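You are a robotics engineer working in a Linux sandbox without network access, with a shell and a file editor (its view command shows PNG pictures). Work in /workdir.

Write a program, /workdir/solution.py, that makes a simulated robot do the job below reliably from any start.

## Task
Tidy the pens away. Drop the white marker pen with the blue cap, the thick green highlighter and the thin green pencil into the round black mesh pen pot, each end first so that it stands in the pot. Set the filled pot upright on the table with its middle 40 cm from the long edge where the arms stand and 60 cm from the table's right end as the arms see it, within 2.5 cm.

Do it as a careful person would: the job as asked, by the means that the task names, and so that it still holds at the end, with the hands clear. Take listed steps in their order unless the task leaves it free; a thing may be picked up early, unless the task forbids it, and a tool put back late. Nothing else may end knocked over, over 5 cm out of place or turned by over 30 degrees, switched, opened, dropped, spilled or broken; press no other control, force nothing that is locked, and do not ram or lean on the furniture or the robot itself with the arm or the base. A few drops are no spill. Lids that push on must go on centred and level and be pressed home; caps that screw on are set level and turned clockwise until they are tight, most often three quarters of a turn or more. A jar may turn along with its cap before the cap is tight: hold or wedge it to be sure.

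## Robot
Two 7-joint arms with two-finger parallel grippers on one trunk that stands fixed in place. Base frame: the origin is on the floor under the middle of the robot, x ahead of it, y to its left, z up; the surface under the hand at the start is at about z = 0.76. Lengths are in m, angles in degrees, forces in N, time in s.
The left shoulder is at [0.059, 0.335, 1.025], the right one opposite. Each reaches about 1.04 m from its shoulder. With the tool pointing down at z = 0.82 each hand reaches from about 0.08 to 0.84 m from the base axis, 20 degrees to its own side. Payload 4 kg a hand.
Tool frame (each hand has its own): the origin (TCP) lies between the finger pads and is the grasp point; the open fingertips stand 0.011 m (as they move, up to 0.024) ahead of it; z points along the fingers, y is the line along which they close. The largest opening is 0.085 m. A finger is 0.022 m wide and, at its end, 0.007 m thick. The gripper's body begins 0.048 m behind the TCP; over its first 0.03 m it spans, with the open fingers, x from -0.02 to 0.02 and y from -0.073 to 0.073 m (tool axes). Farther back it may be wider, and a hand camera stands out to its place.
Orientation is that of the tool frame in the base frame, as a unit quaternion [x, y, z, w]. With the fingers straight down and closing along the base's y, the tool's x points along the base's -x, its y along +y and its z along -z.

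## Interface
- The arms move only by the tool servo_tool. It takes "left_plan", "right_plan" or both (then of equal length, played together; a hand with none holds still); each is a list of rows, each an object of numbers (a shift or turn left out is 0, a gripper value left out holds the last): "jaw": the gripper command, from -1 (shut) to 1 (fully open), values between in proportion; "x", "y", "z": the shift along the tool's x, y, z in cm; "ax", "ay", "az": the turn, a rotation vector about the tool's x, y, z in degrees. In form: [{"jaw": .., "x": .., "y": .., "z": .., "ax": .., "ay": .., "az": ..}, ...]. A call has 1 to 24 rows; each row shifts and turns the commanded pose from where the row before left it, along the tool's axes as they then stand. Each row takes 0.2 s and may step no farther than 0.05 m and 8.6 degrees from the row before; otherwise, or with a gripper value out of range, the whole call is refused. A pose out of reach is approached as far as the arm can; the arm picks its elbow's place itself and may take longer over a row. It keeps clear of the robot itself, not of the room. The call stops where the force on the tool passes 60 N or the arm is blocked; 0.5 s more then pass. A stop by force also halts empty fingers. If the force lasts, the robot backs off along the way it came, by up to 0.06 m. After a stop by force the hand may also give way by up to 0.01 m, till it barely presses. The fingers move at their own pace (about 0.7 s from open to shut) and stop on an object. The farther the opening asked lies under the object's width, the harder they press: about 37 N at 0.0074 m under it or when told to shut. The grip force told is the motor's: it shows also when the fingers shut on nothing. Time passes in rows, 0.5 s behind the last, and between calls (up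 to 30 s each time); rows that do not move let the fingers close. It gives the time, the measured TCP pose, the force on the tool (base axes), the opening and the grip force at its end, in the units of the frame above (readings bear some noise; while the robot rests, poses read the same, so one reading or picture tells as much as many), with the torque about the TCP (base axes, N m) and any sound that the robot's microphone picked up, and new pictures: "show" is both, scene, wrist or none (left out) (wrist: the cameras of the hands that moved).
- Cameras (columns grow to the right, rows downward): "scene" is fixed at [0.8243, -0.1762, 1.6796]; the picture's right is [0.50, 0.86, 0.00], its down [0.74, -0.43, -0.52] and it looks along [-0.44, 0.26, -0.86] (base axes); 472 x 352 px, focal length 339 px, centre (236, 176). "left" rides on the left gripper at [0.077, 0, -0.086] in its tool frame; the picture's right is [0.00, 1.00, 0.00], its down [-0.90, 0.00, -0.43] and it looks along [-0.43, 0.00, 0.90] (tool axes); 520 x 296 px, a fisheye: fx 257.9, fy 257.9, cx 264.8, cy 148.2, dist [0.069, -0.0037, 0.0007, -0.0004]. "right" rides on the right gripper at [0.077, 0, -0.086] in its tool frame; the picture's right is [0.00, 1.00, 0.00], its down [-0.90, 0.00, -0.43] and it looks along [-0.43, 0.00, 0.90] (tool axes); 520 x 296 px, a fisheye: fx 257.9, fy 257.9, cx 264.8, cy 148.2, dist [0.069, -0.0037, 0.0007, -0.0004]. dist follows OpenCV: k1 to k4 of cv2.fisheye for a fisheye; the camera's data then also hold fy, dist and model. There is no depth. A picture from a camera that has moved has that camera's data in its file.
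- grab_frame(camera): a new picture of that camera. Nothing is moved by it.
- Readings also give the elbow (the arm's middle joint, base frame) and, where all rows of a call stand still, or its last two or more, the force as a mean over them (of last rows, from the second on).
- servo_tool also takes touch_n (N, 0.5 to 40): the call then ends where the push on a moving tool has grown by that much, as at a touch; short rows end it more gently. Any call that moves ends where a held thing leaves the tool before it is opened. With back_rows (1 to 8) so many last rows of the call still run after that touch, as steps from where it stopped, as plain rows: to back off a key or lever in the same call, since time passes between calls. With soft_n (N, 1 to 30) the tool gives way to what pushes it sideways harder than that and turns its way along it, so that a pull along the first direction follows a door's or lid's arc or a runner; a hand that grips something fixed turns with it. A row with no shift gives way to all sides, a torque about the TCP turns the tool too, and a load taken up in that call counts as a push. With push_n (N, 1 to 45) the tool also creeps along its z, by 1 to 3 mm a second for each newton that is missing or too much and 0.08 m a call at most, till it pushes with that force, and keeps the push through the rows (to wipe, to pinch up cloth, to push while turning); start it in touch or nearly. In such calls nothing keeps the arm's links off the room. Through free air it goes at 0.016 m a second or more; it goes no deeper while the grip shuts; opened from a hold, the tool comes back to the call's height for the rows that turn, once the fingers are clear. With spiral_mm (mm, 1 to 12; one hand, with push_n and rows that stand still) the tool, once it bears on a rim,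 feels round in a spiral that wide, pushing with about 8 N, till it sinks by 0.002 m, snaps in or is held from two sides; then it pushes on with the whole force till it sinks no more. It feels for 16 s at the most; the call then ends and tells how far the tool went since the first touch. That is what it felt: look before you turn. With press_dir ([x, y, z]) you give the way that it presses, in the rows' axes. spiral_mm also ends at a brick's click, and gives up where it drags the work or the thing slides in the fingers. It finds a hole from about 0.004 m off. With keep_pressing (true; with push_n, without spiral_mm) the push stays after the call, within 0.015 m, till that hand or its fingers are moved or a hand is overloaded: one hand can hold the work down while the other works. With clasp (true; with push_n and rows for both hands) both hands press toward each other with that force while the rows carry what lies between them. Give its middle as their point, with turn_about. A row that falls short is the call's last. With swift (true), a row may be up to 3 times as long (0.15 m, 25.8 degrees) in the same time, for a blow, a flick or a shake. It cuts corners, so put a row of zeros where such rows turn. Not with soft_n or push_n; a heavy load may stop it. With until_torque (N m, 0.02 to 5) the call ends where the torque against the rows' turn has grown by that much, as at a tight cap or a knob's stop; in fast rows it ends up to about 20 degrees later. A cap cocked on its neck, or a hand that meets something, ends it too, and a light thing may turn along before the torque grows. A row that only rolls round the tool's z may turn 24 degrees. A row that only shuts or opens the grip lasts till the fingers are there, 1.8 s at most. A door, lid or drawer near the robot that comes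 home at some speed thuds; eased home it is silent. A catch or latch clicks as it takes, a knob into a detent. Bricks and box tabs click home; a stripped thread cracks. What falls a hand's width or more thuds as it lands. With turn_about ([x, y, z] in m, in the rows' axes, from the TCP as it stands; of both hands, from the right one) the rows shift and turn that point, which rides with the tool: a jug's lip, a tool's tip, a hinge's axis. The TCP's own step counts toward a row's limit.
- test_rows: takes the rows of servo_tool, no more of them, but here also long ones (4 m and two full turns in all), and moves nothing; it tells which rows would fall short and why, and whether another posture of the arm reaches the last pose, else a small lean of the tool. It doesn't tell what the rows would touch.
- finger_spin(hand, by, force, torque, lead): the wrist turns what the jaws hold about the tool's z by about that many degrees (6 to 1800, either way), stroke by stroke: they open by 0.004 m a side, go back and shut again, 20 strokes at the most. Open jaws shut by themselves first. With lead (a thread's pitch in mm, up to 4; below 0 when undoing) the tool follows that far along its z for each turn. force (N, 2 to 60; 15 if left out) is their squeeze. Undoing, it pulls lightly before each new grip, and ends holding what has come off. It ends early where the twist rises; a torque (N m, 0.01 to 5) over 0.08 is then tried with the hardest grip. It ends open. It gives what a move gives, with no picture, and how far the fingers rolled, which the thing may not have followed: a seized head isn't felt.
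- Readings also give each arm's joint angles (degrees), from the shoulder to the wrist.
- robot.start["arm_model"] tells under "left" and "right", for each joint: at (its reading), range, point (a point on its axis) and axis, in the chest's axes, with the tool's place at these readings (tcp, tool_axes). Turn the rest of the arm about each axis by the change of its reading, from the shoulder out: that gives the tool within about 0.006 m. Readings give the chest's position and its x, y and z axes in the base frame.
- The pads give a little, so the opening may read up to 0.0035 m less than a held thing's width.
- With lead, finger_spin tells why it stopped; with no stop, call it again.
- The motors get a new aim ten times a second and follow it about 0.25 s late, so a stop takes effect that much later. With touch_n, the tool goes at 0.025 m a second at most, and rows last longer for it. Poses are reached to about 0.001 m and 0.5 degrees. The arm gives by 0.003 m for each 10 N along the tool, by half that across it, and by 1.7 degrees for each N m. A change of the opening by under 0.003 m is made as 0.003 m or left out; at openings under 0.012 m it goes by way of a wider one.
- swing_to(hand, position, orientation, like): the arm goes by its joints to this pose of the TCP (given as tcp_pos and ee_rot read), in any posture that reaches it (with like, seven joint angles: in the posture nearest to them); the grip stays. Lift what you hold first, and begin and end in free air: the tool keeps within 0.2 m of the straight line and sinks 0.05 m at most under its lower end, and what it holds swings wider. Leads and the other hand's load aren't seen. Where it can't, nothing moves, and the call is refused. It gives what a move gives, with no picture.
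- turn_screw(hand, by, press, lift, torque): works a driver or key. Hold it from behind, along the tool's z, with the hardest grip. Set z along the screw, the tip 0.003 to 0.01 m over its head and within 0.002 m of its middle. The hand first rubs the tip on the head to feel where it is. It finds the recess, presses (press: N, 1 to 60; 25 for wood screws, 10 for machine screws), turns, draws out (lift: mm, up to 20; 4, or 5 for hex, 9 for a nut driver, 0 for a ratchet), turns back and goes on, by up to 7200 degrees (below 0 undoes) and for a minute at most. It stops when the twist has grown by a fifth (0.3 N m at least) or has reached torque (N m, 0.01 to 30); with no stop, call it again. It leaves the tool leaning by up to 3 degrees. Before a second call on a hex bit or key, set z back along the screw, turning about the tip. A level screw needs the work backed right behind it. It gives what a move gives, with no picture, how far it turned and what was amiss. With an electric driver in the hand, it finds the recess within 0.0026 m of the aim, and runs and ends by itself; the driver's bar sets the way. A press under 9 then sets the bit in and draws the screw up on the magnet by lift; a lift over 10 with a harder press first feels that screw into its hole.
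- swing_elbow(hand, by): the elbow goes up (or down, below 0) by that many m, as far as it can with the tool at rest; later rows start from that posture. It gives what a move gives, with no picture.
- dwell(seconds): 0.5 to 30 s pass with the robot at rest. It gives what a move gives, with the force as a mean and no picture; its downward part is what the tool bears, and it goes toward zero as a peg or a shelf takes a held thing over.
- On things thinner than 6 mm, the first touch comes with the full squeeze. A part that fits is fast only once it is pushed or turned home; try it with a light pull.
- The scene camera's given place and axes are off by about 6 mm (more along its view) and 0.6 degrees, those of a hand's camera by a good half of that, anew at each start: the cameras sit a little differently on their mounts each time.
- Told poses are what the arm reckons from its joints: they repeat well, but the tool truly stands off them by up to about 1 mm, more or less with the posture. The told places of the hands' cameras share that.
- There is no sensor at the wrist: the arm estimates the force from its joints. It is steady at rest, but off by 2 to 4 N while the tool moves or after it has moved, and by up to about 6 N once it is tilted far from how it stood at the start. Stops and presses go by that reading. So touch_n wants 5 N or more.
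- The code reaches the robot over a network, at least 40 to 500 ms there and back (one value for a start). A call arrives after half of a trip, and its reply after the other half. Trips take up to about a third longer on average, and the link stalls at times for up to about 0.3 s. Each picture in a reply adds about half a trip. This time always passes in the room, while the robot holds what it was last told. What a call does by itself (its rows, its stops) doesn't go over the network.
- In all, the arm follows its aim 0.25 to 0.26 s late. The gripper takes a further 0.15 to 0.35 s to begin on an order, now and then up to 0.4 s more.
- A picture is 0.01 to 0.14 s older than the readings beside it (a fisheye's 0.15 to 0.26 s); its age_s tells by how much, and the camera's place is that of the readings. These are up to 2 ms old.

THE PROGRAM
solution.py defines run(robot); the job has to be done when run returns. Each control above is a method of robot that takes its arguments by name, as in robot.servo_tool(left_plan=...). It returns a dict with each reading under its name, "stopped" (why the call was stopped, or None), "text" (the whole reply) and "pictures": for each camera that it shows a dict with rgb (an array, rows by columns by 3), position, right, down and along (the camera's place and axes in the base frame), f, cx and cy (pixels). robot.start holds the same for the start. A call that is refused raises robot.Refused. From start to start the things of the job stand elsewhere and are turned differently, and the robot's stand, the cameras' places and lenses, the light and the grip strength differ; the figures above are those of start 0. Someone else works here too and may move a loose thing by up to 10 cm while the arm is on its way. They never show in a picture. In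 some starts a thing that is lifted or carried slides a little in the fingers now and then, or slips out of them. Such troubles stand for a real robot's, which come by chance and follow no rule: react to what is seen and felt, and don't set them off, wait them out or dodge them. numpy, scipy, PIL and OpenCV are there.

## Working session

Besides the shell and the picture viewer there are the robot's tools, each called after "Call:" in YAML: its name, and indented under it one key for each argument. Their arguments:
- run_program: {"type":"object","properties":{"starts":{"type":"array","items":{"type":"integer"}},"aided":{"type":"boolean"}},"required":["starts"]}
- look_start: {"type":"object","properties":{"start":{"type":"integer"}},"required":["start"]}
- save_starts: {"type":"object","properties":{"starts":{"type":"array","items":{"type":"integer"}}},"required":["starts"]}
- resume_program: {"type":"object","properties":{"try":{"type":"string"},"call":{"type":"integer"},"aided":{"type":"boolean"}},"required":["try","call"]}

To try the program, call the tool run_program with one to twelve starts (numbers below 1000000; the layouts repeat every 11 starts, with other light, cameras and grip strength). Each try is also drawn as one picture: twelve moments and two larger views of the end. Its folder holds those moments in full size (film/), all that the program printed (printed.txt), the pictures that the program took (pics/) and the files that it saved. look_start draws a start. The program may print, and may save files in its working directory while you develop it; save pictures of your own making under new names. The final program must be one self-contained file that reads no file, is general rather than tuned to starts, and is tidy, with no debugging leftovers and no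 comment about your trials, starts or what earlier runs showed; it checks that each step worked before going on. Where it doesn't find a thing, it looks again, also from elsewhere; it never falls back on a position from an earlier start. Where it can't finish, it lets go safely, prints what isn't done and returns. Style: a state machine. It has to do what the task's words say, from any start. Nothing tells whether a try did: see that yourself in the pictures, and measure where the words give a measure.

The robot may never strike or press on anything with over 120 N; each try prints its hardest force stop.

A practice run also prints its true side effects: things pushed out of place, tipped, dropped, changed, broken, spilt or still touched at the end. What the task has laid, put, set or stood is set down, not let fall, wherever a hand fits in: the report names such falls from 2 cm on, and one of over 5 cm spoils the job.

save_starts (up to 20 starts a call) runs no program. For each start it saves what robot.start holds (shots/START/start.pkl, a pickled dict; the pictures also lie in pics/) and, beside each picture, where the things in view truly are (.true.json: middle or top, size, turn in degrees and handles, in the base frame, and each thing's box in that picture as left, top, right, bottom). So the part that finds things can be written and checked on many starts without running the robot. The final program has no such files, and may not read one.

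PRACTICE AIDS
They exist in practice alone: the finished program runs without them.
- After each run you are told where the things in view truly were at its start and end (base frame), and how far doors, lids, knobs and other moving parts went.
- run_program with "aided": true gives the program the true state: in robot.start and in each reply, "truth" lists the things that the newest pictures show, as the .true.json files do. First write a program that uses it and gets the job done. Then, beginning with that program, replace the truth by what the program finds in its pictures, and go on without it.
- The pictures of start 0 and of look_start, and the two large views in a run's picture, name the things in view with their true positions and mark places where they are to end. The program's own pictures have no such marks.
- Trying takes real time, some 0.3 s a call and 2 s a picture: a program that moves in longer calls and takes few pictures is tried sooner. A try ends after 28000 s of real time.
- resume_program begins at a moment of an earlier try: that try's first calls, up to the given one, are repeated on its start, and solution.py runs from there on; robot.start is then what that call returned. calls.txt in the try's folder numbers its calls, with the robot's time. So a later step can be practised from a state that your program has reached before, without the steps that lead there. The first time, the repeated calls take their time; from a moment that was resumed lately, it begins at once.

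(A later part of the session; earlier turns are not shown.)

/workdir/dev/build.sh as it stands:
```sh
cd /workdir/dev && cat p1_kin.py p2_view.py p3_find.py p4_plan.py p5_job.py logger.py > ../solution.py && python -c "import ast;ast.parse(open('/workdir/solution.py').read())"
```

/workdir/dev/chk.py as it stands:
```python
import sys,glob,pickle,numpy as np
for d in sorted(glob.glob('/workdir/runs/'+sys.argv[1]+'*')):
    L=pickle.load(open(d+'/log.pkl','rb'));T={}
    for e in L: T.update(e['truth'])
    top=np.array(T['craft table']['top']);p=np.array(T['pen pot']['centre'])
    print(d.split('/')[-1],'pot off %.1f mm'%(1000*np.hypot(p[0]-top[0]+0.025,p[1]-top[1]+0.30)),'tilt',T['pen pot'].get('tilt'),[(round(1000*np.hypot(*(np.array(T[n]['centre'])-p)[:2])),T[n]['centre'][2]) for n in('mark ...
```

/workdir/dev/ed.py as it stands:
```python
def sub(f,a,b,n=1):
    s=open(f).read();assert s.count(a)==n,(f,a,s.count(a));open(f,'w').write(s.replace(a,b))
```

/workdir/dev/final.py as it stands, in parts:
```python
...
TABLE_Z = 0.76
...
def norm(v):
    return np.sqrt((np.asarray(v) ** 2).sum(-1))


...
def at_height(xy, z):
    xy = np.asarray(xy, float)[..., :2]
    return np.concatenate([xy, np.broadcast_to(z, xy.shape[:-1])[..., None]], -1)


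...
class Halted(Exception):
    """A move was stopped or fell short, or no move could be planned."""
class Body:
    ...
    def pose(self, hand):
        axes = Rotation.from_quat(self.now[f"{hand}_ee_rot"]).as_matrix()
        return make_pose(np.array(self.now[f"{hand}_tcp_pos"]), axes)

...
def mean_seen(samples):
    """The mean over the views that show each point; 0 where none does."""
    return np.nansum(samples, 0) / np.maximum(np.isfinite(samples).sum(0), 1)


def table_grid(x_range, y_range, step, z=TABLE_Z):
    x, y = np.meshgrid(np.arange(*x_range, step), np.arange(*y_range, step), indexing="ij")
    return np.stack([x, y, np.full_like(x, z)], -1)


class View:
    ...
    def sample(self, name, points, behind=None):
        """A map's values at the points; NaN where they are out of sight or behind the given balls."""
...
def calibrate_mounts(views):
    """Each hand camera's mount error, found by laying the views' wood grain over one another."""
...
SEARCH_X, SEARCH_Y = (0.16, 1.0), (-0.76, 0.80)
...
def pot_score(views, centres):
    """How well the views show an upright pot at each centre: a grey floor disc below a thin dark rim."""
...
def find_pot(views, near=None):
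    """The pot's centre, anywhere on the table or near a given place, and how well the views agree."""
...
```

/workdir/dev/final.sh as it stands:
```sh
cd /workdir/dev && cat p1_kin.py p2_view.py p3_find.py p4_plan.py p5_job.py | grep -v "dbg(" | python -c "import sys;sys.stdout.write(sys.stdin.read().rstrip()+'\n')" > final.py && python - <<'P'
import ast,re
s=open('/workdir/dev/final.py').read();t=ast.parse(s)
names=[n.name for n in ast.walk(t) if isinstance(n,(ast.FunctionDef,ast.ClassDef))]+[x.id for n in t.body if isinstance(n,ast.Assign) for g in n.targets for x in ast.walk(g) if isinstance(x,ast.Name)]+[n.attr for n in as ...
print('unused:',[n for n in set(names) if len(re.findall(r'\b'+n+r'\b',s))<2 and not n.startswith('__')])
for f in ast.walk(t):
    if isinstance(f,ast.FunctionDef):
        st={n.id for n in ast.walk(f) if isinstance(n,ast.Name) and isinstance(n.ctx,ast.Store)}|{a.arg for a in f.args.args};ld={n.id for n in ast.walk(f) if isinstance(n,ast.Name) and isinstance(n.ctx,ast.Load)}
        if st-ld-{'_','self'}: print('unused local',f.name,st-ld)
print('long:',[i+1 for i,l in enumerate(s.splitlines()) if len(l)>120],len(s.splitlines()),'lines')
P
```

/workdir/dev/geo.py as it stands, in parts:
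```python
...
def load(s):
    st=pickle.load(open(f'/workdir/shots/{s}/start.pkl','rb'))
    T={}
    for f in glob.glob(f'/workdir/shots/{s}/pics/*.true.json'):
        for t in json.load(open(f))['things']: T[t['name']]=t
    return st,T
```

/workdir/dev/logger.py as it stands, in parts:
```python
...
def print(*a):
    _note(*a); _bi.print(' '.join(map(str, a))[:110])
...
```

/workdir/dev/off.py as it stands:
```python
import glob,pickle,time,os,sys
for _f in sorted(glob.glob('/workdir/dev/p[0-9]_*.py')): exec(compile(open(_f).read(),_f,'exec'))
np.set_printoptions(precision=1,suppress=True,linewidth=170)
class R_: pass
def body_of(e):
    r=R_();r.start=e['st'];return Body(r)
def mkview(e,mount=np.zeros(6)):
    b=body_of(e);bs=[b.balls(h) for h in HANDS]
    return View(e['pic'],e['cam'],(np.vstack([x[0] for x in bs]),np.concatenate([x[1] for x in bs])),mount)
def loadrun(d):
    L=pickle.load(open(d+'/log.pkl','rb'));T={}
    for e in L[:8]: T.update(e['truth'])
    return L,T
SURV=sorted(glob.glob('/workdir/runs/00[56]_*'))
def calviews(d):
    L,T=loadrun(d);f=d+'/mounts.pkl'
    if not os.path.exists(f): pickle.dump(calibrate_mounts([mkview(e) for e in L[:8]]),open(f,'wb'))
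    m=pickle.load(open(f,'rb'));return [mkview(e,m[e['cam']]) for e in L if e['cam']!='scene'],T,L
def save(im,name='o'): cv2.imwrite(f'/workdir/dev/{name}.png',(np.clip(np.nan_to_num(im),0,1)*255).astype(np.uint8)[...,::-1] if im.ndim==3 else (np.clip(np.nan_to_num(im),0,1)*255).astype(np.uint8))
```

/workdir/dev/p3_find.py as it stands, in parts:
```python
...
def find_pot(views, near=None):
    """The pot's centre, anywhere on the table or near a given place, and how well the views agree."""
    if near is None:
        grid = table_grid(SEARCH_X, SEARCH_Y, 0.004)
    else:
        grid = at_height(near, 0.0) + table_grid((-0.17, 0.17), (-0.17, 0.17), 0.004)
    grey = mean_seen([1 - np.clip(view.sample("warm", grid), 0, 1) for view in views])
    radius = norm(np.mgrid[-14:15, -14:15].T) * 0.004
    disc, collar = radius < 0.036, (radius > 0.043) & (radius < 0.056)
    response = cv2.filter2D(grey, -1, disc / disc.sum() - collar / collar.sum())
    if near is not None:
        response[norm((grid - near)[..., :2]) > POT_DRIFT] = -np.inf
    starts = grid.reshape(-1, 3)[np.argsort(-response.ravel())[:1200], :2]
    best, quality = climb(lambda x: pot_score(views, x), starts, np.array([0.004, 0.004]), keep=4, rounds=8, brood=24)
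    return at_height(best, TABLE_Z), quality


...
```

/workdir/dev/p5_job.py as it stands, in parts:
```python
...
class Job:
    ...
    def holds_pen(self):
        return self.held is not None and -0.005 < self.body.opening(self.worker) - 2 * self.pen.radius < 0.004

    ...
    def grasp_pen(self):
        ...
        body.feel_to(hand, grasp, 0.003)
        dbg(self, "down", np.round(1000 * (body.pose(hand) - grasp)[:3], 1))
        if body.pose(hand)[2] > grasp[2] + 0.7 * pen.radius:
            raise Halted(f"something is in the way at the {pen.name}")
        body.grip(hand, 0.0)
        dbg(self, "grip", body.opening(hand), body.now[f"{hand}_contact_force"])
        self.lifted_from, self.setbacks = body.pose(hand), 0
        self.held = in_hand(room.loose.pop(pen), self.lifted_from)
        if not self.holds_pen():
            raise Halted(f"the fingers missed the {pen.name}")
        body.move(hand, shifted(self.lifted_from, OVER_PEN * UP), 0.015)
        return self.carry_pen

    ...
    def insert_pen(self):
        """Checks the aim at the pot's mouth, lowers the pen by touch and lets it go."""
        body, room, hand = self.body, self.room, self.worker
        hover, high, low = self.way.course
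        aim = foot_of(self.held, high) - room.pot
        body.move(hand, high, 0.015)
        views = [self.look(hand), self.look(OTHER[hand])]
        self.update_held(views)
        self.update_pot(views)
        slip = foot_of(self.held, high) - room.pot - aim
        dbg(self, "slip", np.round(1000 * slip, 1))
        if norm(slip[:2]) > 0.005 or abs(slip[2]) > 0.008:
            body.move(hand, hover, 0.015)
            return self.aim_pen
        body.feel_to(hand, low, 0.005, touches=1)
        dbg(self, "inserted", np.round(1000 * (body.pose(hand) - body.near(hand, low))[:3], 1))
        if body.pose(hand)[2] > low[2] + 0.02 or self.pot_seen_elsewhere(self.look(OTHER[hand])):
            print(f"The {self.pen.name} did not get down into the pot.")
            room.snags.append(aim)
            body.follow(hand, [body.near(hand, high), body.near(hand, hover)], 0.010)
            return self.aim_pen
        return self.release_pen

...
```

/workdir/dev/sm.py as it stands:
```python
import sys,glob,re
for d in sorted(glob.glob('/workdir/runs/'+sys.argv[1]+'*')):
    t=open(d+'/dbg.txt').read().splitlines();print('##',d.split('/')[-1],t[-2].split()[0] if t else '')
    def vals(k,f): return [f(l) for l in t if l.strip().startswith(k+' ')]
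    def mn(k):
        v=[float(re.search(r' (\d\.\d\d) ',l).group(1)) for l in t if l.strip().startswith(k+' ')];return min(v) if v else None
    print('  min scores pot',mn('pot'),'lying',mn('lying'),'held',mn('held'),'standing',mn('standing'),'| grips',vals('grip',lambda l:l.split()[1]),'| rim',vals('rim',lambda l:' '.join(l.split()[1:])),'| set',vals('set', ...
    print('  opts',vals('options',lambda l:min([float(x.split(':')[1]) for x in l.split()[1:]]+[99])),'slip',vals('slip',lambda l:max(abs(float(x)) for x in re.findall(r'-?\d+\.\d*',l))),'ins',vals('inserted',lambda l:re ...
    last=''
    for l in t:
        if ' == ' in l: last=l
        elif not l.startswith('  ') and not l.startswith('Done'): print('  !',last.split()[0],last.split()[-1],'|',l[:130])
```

```bash
cd /workdir && python dev/sm.py 018 | cut -c1-220; python dev/chk.py 018; echo; awk '/== carry_pen marker/{f=1} f' runs/018_start35/dbg.txt | head -42 | cut -c1-150; echo; grep -n -B8 -A8 "not in sight" runs/018_start36/dbg.txt | cut -c1-150
```

```text
## 018_start31 387
  min scores pot 0.59 lying 0.87 held 0.61 standing 0.67 | grips ['0.0199', '0.0168', '0.0076', '0.0056'] | rim ['right 0 0.81 0.81 1.57'] | set ['0.5']
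  opts [2.1, 3.9, 4.8] slip [0.5, 3.6, 2.0] ins ['0.7', '0.3', '0.8'] down ['0.5', '0.6', '1.2']
## 018_start32 348
  min scores pot 0.66 lying 0.75 held 0.7 standing 0.42 | grips ['0.0168', '0.0156', '0.0076', '0.0072'] | rim ['left 50 2.35 2.0 2.83'] | set ['-0.2']
  opts [2.5, 5.2, 4.5] slip [1.2, 1.2, 2.2] ins ['1.8', '0.2', '0.5'] down ['0.9', '0.7', '1.2']
## 018_start33 418
  min scores pot 0.55 lying 0.76 held 0.63 standing 0.63 | grips ['0.0199', '0.0168', '0.0076', '0.0057'] | rim ['right 0 0.89 0.89 1.63'] | set ['-0.3']
  opts [1.9, 5.0, 4.3] slip [1.7, 1.2, 1.5] ins ['0.4', '0.2', '-0.3'] down ['0.6', '-0.5', '0.7']
## 018_start34 589
  min scores pot 0.58 lying 0.46 held 0.58 standing 0.54 | grips ['0.0204', '0.0168', '0.0077', '0.0077', '0.0071'] | rim ['right -50 1.89 1.54 2.51'] | set ['-0.1']
  opts [3.0, 2.4, 5.0, 4.3, 4.5] slip [2.3, 1.0, 4.8] ins ['-0.', '0.5', '1.2'] down ['-0.5', '-0.3', '0.9', '1.']
  ! 63 marker | grasp_pen: the marker is no longer where it was
  ! 316 pencil | grasp_pen: right hand: stopped in row 5 (right hand): the held thing left the tool; the commanded pose is now the measured one
## 018_start35 556
  min scores pot 0.55 lying 0.86 held 0.13 standing 0.47 | grips ['0.0176', '0.0156', '0.0156', '0.0076', '0.006'] | rim ['right 50 2.32 0.81 3.81'] | set ['-0.1']
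  opts [2.0, 2.8, 4.0, 4.3, 4.5] slip [1.9, 0.6, 2.3] ins ['52.1', '0.5', '-0.2'] down ['-0.1', '0.1', '0.3', '0.6']
  ! 60 marker | The marker has moved.
  ! 113 marker | The marker did not get down into the pot.
  ! 120 marker | aim_pen: the marker is not seen in the fingers
  ! 225 highlighter | grasp_pen: right hand: stopped in row 4 (right hand): the held thing left the tool; the commanded pose is now the measured one
## 018_start36 623
  min scores pot 0.21 lying 0.84 held 0.67 standing 0.44 | grips ['0.0168', '0.0155', '0.0158', '0.0076', '0.0076', '0.0059'] | rim ['right -50 2.08 1.73 2.5'] | set ['0.2']
  opts [1.9, 7.8, 7.5, 4.6, 5.1] slip [0.8, 0.5, 1.3] ins ['0.5', '1.', '0.1'] down ['-0.8', '-0.2', '0.4', '1.', '1.3']
  ! 143 highlighter | grasp_pen: left hand: stopped in row 5 (left hand): the held thing left the tool; the commanded pose is now the measured one
  ! 337 pencil | grasp_pen: right hand: stopped in row 6 (right hand): the held thing left the tool; the commanded pose is now the measured one
  ! 352 pencil | survey: the pot is not in sight
018_start31 pot off 3.2 mm tilt 0 [(23, 0.831), (21, 0.825), (17, 0.836)]
018_start32 pot off 4.1 mm tilt 0 [(10, 0.825), (21, 0.825), (23, 0.838)]
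018_start33 pot off 3.0 mm tilt 0 [(14, 0.827), (14, 0.82), (16, 0.836)]
018_start34 pot off 2.0 mm tilt 0 [(6, 0.826), (23, 0.825), (20, 0.837)]
018_start35 pot off 3.2 mm tilt 0 [(6, 0.826), (24, 0.825), (20, 0.837)]
018_start36 pot off 1.0 mm tilt 0 [(20, 0.832), (22, 0.825), (18, 0.836)]

93 == carry_pen marker
104 == aim_pen marker
   held marker 0.58 [ 0.63  -0.071  0.96 ] ax [ 0.01 -0.05  1.  ] err [-3  2  2]
   pot 0.82 [ 0.636 -0.094] err [-1.5  0. ]
113 == insert_pen marker
   held marker 0.56 [ 0.631 -0.074  0.943] ax [-0.01  0.01  1.  ] err [-2  2  1]
   pot 0.81 [ 0.636 -0.095] err [-1.9 -0.6]
   slip [ 1.9 -0.4 -0.7]
   [stopped 117.4] stopped in row 12 (right hand): the held thing left the tool; the commanded pose is now the measured one
   inserted [-0.   0.1 52.1]
The marker did not get down into the pot.
120 == aim_pen marker
   held marker 0.13 [ 0.632 -0.066  0.974] ax [-0.01 -0.32  0.95] err [  8  20 144]
aim_pen: the marker is not seen in the fingers
122 == recover marker
124 == survey marker
   pot 0.72 [ 0.637 -0.094] err [-1.1  0.3]
   lying pencil 0.92 [0.346 0.227 0.764] ax [-0.1  1.   0. ] err [0 1 0]
   lying highlighter 0.89 [ 0.747 -0.07   0.768] ax [0.16 0.99 0.  ] err [ 0 -1  0]
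180 == inspect_pot marker
   pot 0.87 [ 0.64  -0.095] err [ 2.4 -1.2]
   pot 0.73 [ 0.639 -0.093] err [0.7 1. ]
   pot 0.72 [ 0.638 -0.093] err [0.4 0.9]
   standing marker 0.68 [ 0.622 -0.085  0.834] ax [-0.38  0.03  0.92] err [-2  1  4]
216 == choose_step marker
221 == reach_for_pen highlighter
   options r8:4.0
225 == grasp_pen highlighter
   lying highlighter 0.87 [ 0.745 -0.071  0.768] ax [0.15 0.99 0.  ] err [-2 -2  0]
   glance 0.7 1.7
   lying highlighter 0.90 [ 0.745 -0.072  0.768] ax [0.15 0.99 0.  ] err [-2 -3  0]
   glance 0.74 3.3
   lying highlighter 0.90 [ 0.745 -0.073  0.768] ax [0.16 0.99 0.  ] err [-2 -4  0]
   glance 0.66 4.8
   down [0.1 0.1 0.1]
   grip 0.0156 [-0.6, 1.5, 0.1]
   [stopped 237.5] stopped in row 4 (right hand): the held thing left the tool; the commanded pose is now the measured one
grasp_pen: right hand: stopped in row 4 (right hand): the held thing left the tool; the commanded pose is now the measured one
238 == recover highlighter
242 == survey highlighter
   pot 0.71 [ 0.637 -0.094] err [-0.8 -0.1]
   lying pencil 0.93 [0.346 0.226 0.764] ax [-0.1   0.99  0.  ] err [0 0 0]

97-   glance 0.0 76.6
98-   down [-0.1  0.7  1. ]
99-   grip 0.0076 [2.4, 0.1, 3.0]
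100-   [stopped 348.4] stopped in row 6 (right hand): the held thing left the tool; the commanded pose is now the measured one
101-grasp_pen: right hand: stopped in row 6 (right hand): the held thing left the tool; the commanded pose is now the measured one
102-348 == recover pencil
103-352 == survey pencil
104-   pot 0.21 [0.798 0.146] err [371.5 447.3]
105:survey: the pot is not in sight
106-397 == recover pencil
107-398 == survey pencil
108-   pot 0.70 [ 0.426 -0.301] err [-0.1 -0.3]
109-   lying pencil 0.92 [0.305 0.285 0.764] ax [-0.05  1.    0.  ] err [0 0 0]
110-436 == inspect_pot pencil
111-   pot 0.86 [ 0.427 -0.3  ] err [0.8 0.7]
112-   pot 0.82 [ 0.427 -0.301] err [1.  0.1]
113-   pot 0.77 [ 0.427 -0.301] err [0.6 0.3]
```

```bash
cd /workdir && python - <<'P'
import pickle
for d in ('018_start35','018_start36'):
    L=pickle.load(open(f'runs/{d}/log.pkl','rb'));print(d,' '.join(f"{i}:{e['tag'].replace(' ','')}" for i,e in enumerate(L[:62])))
P
cat dev/show.py
```

```text
018_start35 0:surveyr9 1:surveyr13 2:surveyr17 3:surveyr24 4:surveyl30 5:surveyl33 6:surveyl37 7:surveyl44 8:grasp_penl60 9:grasp_penl64 10:grasp_penl66 11:grasp_penr79 12:grasp_penr84 13:grasp_penr85 14:aim_penr104 15:aim_penl111 16:insert_penr114 17:insert_penl114 18:aim_penr120 19:aim_penl122 20:surveyr142 21:surveyr145 22:surveyr150 23:surveyr156 24:surveyl163 25:surveyl166 26:surveyl170 27:surveyl177 28:inspect_potr190 29:inspect_potr199 30:inspect_potl216 31:grasp_penr225 32:grasp_penr230 33:grasp_penr231 34:surveyr251 35:surveyr254 36:surveyr259 37:surveyr265 38:surveyl271 39:surveyl274 40:surveyl278 41:surveyl285 42:inspect_potr296 43:inspect_potr305 44:inspect_potl322 45:grasp_penr331 46:grasp_penr335 47:grasp_penr337 48:aim_penr352 49:aim_penl357 50:insert_penr361 51:insert_penl361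 52:insert_penl366 53:inspect_potr379 54:inspect_potr388 55:inspect_potl397 56:grasp_penl411 57:grasp_penl415 58:grasp_penl417 59:aim_penl430 60:aim_penr434 61:insert_penl437
018_start36 0:surveyr12 1:surveyr16 2:surveyr20 3:surveyr26 4:surveyl32 5:surveyl34 6:surveyl38 7:surveyl45 8:grasp_penr59 9:grasp_penr63 10:grasp_penr64 11:aim_penr81 12:aim_penl86 13:insert_penr89 14:insert_penl89 15:insert_penl94 16:inspect_potr109 17:inspect_potr114 18:inspect_potl131 19:grasp_penl143 20:grasp_penl146 21:grasp_penl148 22:surveyr172 23:surveyr176 24:surveyr180 25:surveyr186 26:surveyl192 27:surveyl195 28:surveyl199 29:surveyl205 30:inspect_potl217 31:inspect_potl226 32:inspect_potr239 33:grasp_penl252 34:grasp_penl255 35:grasp_penl257 36:aim_penl272 37:aim_penr277 38:insert_penl281 39:insert_penr281 40:insert_penr286 41:inspect_potl301 42:inspect_potl310 43:inspect_potr323 44:grasp_penr337 45:grasp_penr340 46:grasp_penr342 47:surveyr361 48:surveyr364 49:surveyr368 50:surveyr375 51:surveyl380 52:surveyl383 53:surveyl387 54:surveyl393 55:surveyr400 56:surveyr403 57:surveyr407 58:surveyr414 59:surveyl420 60:surveyl422 61:surveyl426
import sys,pickle,numpy as np,cv2
L=pickle.load(open(sys.argv[1],'rb'))
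idx=eval(sys.argv[2]) if len(sys.argv)>2 else range(len(L))
ncol=int(sys.argv[3]) if len(sys.argv)>3 else 3
sc=float(sys.argv[4]) if len(sys.argv)>4 else 1
ims=[]
for i in idx:
    im=np.array(L[i]['pic']['rgb']);p=np.zeros((296,520,3),np.uint8)
    if im.shape[0]>296: im=cv2.resize(im,(397,296))
    p[:,:im.shape[1]]=im;p=cv2.resize(p,None,fx=sc,fy=sc,interpolation=cv2.INTER_CUBIC);cv2.putText(p,f"{i} {L[i]['tag']}",(3,14),0,0.5,(255,255,0),1);ims.append(p)
while len(ims)%ncol: ims.append(ims[0]*0)
cv2.imwrite('/workdir/dev/o.png',np.vstack([np.hstack(ims[i:i+ncol]) for i in range(0,len(ims),ncol)])[...,::-1])
```

```bash
cd /workdir && python dev/show.py runs/018_start36/log.pkl "[47,48,49,50,51,52,53,54,56]" 3 0.85; cat > dev/t20.py <<'P'
exec(open('/workdir/dev/off.py').read())
d='/workdir/runs/018_start36';L,T=loadrun(d);m=calibrate_mounts([mkview(e) for e in L[:8]]);pickle.dump(m,open(d+'/mounts.pkl','wb'))
V=[mkview(e,m[e['cam']]) for e in L[47:55]];p=np.array([0.426,-0.301,TABLE_Z])
print('at truth',pot_score(V,p[None,:2])[0],[round(float(pot_score([v],p[None,:2])[0]),2) for v in V],'near',find_pot(V,p),'any',find_pot(V))
P
timeout 300 python dev/t20.py
```

```text
at truth 0.6653811022862782 [0.0, 0.53, 0.0, 0.24, 0.0, 0.0, 0.09, 0.07] near (array([ 0.4, -0.3,  0.8]), 0.6911798596904799) any (array([0.8, 0.1, 0.8]), 0.20619104666539034)
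```

View /workdir/dev/o.png

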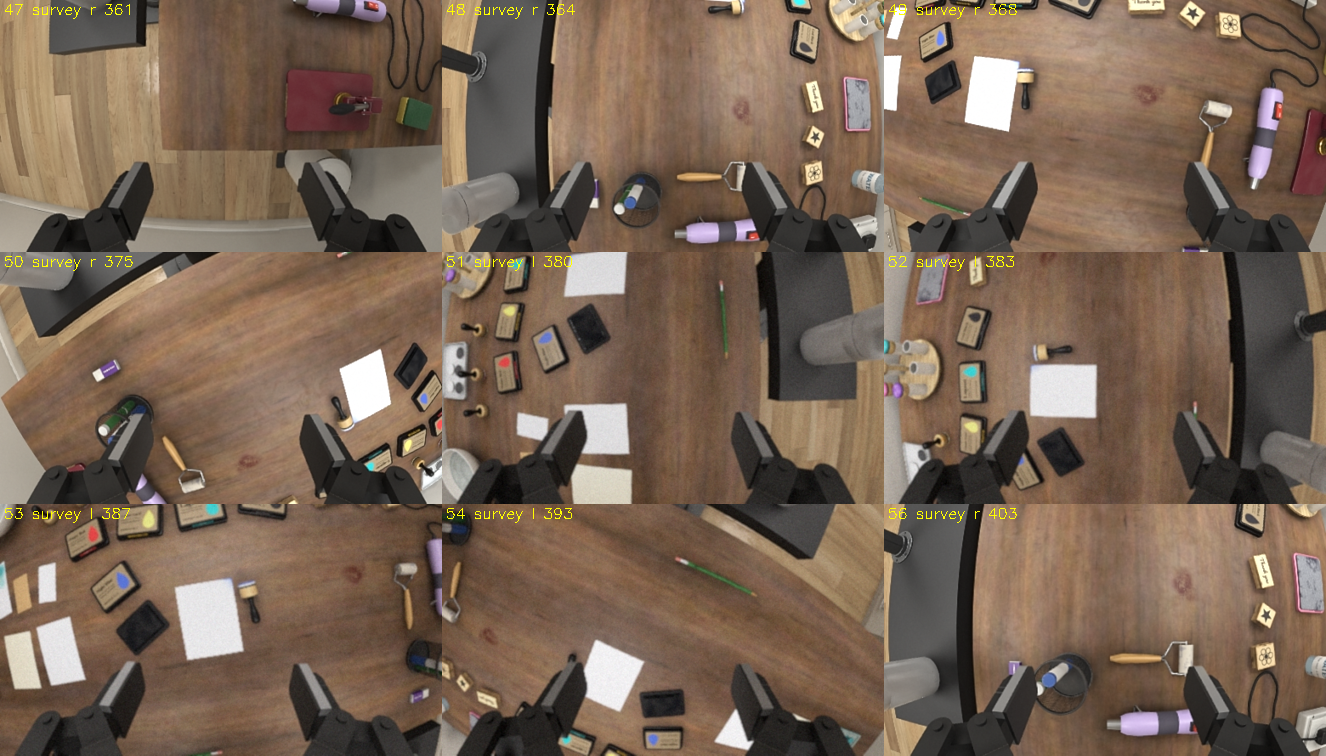

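```bash
cd /workdir && cat > dev/t21.py <<'P'
exec(open('/workdir/dev/off.py').read())
radius = norm(np.mgrid[-14:15, -14:15].T) * 0.004
disc, collar = (radius < 0.036)*1.0, ((radius > 0.043) & (radius < 0.056))*1.0
grid = table_grid(SEARCH_X, SEARCH_Y, 0.004)
for d in sorted(glob.glob('/workdir/runs/018*')+glob.glob('/workdir/runs/017*')+glob.glob('/workdir/runs/015*')):
    L,T=loadrun(d);f=d+'/mounts.pkl'
    if not os.path.exists(f): pickle.dump(calibrate_mounts([mkview(e) for e in L[:8]]),open(f,'wb'))
    m=pickle.load(open(f,'rb'));S=[e for e in L if e['tag'].startswith('survey')];del L;out=[]
    for k in range(0,len(S)-7,8):
        V=[mkview(e,m[e['cam']]) for e in S[k:k+8]];p=np.array(T['pen pot']['centre'])
        g=[1-np.clip(v.sample('warm',grid),0,1) for v in V];grey=mean_seen(g);seen=np.isfinite(g).any(0)*1.0
        a=cv2.filter2D(grey,-1,disc/disc.sum()-collar/collar.sum())
        din,cin=(cv2.filter2D(grey,-1,k_)/(cv2.filter2D(seen,-1,k_)+0.1*k_.sum()) for k_ in (disc,collar));b=din-cin
        at=norm((grid-p)[...,:2])<0.004
        out.append((int((a>a[at].max()).sum()),int((b>b[at].max()).sum())))
    print(d[-7:],out,flush=True)
P
timeout 570 python dev/t21.py
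```

```text
start18 [(4, 6), (12, 4)]
start19 [(10, 10)]
start20 [(2, 2), (5, 1)]
start21 [(0, 7), (0, 0), (0, 0), (0, 0), (0, 0)]
start22 [(0, 0)]
start23 [(13, 25), (57, 40)]
start24 [(9, 9)]
start25 [(91, 120), (311, 106), (809, 128), (371, 129), (303, 131), (800, 128), (371, 154), (398, 128)]
start21 [(0, 0), (0, 0), (21, 0)]
start26 [(86, 106), (67, 95)]
start27 [(1, 1), (1, 0)]
start28 [(36, 36)]
start29 [(4, 4)]
start30 [(8, 8), (8, 8), (23, 12), (27, 8)]
start31 [(0, 0)]
start32 [(0, 0)]
start33 [(0, 0)]
start34 [(17, 19), (32, 40), (30, 42)]
start35 [(10, 10), (2, 2), (15, 15)]
start36 [(97, 137), (152, 114), (2805, 171), (509, 158)]
```

```bash
cd /workdir/dev && python - <<'P'
from ed import sub
sub('p3_find.py','''    grey = mean_seen([1 - np.clip(view.sample("warm", grid), 0, 1) for view in views])
    radius = norm(np.mgrid[-14:15, -14:15].T) * 0.004
    disc, collar = radius < 0.036, (radius > 0.043) & (radius < 0.056)
    response = cv2.filter2D(grey, -1, disc / disc.sum() - collar / collar.sum())
''','''    samples = [1 - np.clip(view.sample("warm", grid), 0, 1) for view in views]
    grey, seen = mean_seen(samples), np.isfinite(samples).any(0).astype(float)
    radius = norm(np.mgrid[-14:15, -14:15].T) * 0.004
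    disc, collar = (cv2.filter2D(grey, -1, area / area.sum()) / (cv2.filter2D(seen, -1, area / area.sum()) + 0.1)
                    for area in (radius < 0.036, (radius > 0.043) & (radius < 0.056)))
    response = disc - collar
''')
sub('p5_job.py','''        if body.pose(hand)[2] > low[2] + 0.02 or''','''        if not self.holds_pen():
            raise Halted(f"the {self.pen.name} slipped out on the way down")
        if body.pose(hand)[2] > low[2] + 0.02 or''')
P
bash build.sh; bash final.sh
cat > t22.py <<'P'
exec(open('/workdir/dev/off.py').read())
import collections
res=collections.defaultdict(list)
for d in sorted(glob.glob('/workdir/runs/018*')+glob.glob('/workdir/runs/017*')):
    L,T=loadrun(d);m=pickle.load(open(d+'/mounts.pkl','rb'));tr=dict(T);S=[]
    for i,e in enumerate(L):
        tr.update(e['truth']);tag=e['tag'].split()[0];p=at_height(tr['pen pot']['centre'],TABLE_Z)
        if tag=='survey':
            S.append(e)
            if len(S)==8:
                c,s=find_pot([mkview(x,m[x['cam']]) for x in S]);res[tag].append((s,norm(c-p)));S=[]
            continue
        if tag in('aim_pen','insert_pen') and L[i-1]['tag'].split()[0]==tag and L[i-2]['tag'].split()[0]!=tag: V=[mkview(x,m[x['cam']]) for x in L[i-1:i+1]]
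        elif tag in('grasp_pen','grasp_pot','inspect_pot') and L[i-1]['tag'].split()[0]!=tag or tag=='grasp_pen' and i%3==0: V=[mkview(e,m[e['cam']])]
        else: continue
        if tag=='inspect_pot' and 'pen pot' not in e['truth']: continue
        c,s=find_pot(V,p+[0.002,-0.002,0]);res[tag].append((s,norm(c-p)))
for k,v in res.items():
    v=np.array(v);bad=v[:,1]>0.008;print(k,len(v),'min good score %.2f'%v[~bad,0].min(),'max err good %.1f'%(1000*v[~bad,1].max()),'bad',bad.sum(),'max bad score %.2f'%(v[bad,0].max() if bad.any() else 0))
P
timeout 570 python t22.py
```

```text
unused: []
long: [] 1490 lines
survey 26 min good score 0.58 max err good 1.9 bad 0 max bad score 0.00
grasp_pen 85 min good score 0.09 max err good 7.7 bad 52 max bad score 0.24
aim_pen 36 min good score 0.54 max err good 3.7 bad 0 max bad score 0.00
insert_pen 35 min good score 0.53 max err good 3.6 bad 0 max bad score 0.00
inspect_pot 56 min good score 0.59 max err good 4.4 bad 0 max bad score 0.00
grasp_pot 12 min good score 0.67 max err good 2.6 bad 0 max bad score 0.00
```

```bash
cd /workdir && bash dev/final.sh && cp dev/final.py solution.py && md5sum solution.py && grep -n -i "dbg\|truth\|pickle\|open(\|trial\|start [0-9]\|TODO\|import " solution.py; python -m pyflakes solution.py 2>/dev/null; grep -n "#" solution.py | grep -v "# ---" | cut -c1-160; sed -n '/^class Room/,/^    def pot_gap/p' solution.py
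```

```text
unused: []
long: [] 1490 lines
ec7cf78a31cabc03a7026c01d627a50d  solution.py
6:from collections import Counter
7:from contextlib import suppress
8:from dataclasses import dataclass
9:from itertools import cycle
11:import cv2
12:import numpy as np
13:from scipy.spatial.distance import cdist
14:from scipy.spatial.transform import Rotation
81:# A pose is [x, y, z, tilt about x, tilt about y, yaw]. Blending two poses keeps the fingers pointing
82:# downward, and the yaw can be wound either way round the dead zone of the last joint.
159:        self.limits[3, 0] = np.radians(10)  # short of the stretched elbow
296:WHITE, GREEN, BLUE = range(3)  # channels of the "paint" map
444:POT_DRIFT = 0.115  # how far someone may have moved the pot between two looks
447:# Scores run from 0 to 1. These are the least that count as a find.
451:UNSEEN = 0.2  # what a hidden part scores
545:    bulge = np.sqrt(np.clip(pen.radius ** 2 - stencil[:, 1:2] ** 2, 0, None)) * (stencil[:, 2:] == 0)  # toward the eye
775:        self.snags = []  # where descents into the pot were stopped, from its centre
776:        self.variety = 0.0  # how much chance goes into choices, so that a new attempt differs from a failed one
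806:        behind, raised = (balls[:, :3], balls[:, 3]), self.grid + 0.01 * UP  # thin things show best at half height
967:    lowest_corner = hold - max(pen.radius - 0.001, 0.005) * UP  # the fingers graze the table for a thin pen
1007:    if room.potted:  # keep the pens together, so that one side of the rim stays free for the fingers
1064:    over_paper = (room.paper_distance[room.cells(line)] < POT_RADIUS).mean(1)  # a pot that sags would drag it along
1090:# Camera place, yaw and look-ahead (degrees) of the pictures that cover the table.
1099:MAX_VISITS = 12  # to one state, with the same number of pens in the pot
1116:        self.way = None  # the worker's planned course
1117:        self.pen = None  # the pen in work
1118:        self.held = None  # that pen in the tool frame, while it is held
1119:        self.lifted_from = None  # the worker's pose when it took what it holds
1120:        self.setbacks = 0  # since it took that
class Room:
    """What is known to be on the table."""

    def __init__(self):
        self.pot = None
        self.goal = None
        self.loose = {}
        self.potted = {}
        self.snags = []  # where descents into the pot were stopped, from its centre
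        self.variety = 0.0  # how much chance goes into choices, so that a new attempt differs from a failed one
        self.grid = table_grid(SEARCH_X, SEARCH_Y, MAP_STEP)
        self.on_table = np.ones(self.grid.shape[:2], bool)
        self.cluttered = np.zeros(self.grid.shape[:2], bool)
        self.clutter_distance = self.paper_distance = np.ones(self.grid.shape[:2])

    @property
    def pens(self):
        return [*self.loose.values(), *self.potted.values()]

    def set_table(self, near_edge, right_end):
        """Takes the two edges as (point, outward normal) and works out the pot's goal."""
        normals = np.array([near_edge[1][:2], right_end[1][:2]])
        offsets = np.array([point @ normal for point, normal in (near_edge, right_end)])
        self.goal = at_height(np.linalg.solve(normals, offsets - [GOAL_FROM_EDGE, GOAL_FROM_END]), TABLE_Z)
        self.on_table = (self.grid[..., :2] @ normals.T < offsets - 0.015).all(-1)

    def move_pot(self, centre):
        """Notes the pot's new place, with the pens in it; tells how far it moved."""
        shift = centre - (centre if self.pot is None else self.pot)
        for sighting in self.potted.values():
            sighting.middle = sighting.middle + shift
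        self.pot = centre
        return norm(shift)

    def map_clutter(self, views):
        """Notes where the views show paper, and where other things than wood, paper, the pot and the pens."""
        balls = [sighting.balls + [0, 0, 0, 0.004] for sighting in self.pens]
        balls.append([[*self.pot[:2], z, POT_RADIUS + 0.008] for z in np.linspace(TABLE_Z, RIM_Z, 6)])
        balls = np.vstack(balls)
        behind, raised = (balls[:, :3], balls[:, 3]), self.grid + 0.01 * UP  # thin things show best at half height
        wood = [np.where(norm(raised - view.place) < 0.6, view.sample("wood", raised, behind), np.nan)
                for view in views]
        white = [view.sample("paint", self.grid)[..., WHITE] for view in views]
        sheets = (mean_seen(white) > 0.5).astype(np.uint8)
        paper = cv2.dilate(cv2.erode(sheets, np.ones((11, 11))), np.ones((15, 15))) > 0
        seen = np.isfinite(wood).any(0)
        self.cluttered = np.where(seen, (mean_seen(wood) < 0.6) & ~paper, self.cluttered) & self.on_table
        solid = self.cluttered & (cv2.blur(self.cluttered.astype(np.float32), (3, 3)) > 0.3)
        self.clutter_distance, self.paper_distance = (
            MAP_STEP * cv2.distanceTransform((~mask).astype(np.uint8), cv2.DIST_L2, 5) for mask in (solid, paper))

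    def cells(self, points):
        """Indices into the maps."""
        cell = np.rint((points[..., :2] - self.grid[0, 0, :2]) / MAP_STEP).astype(int)
        return tuple(np.moveaxis(np.clip(cell, 0, np.array(self.cluttered.shape) - 1), -1, 0))

    def clutter_gap(self, centres, radii):
        """Free space between balls and the other things on the table."""
        above = np.maximum(0, centres[..., 2] - TABLE_Z - CLUTTER_HEIGHT)
        return np.hypot(self.clutter_distance[self.cells(centres)], above) - radii

    def pot_gap(self, centres, radii):
```

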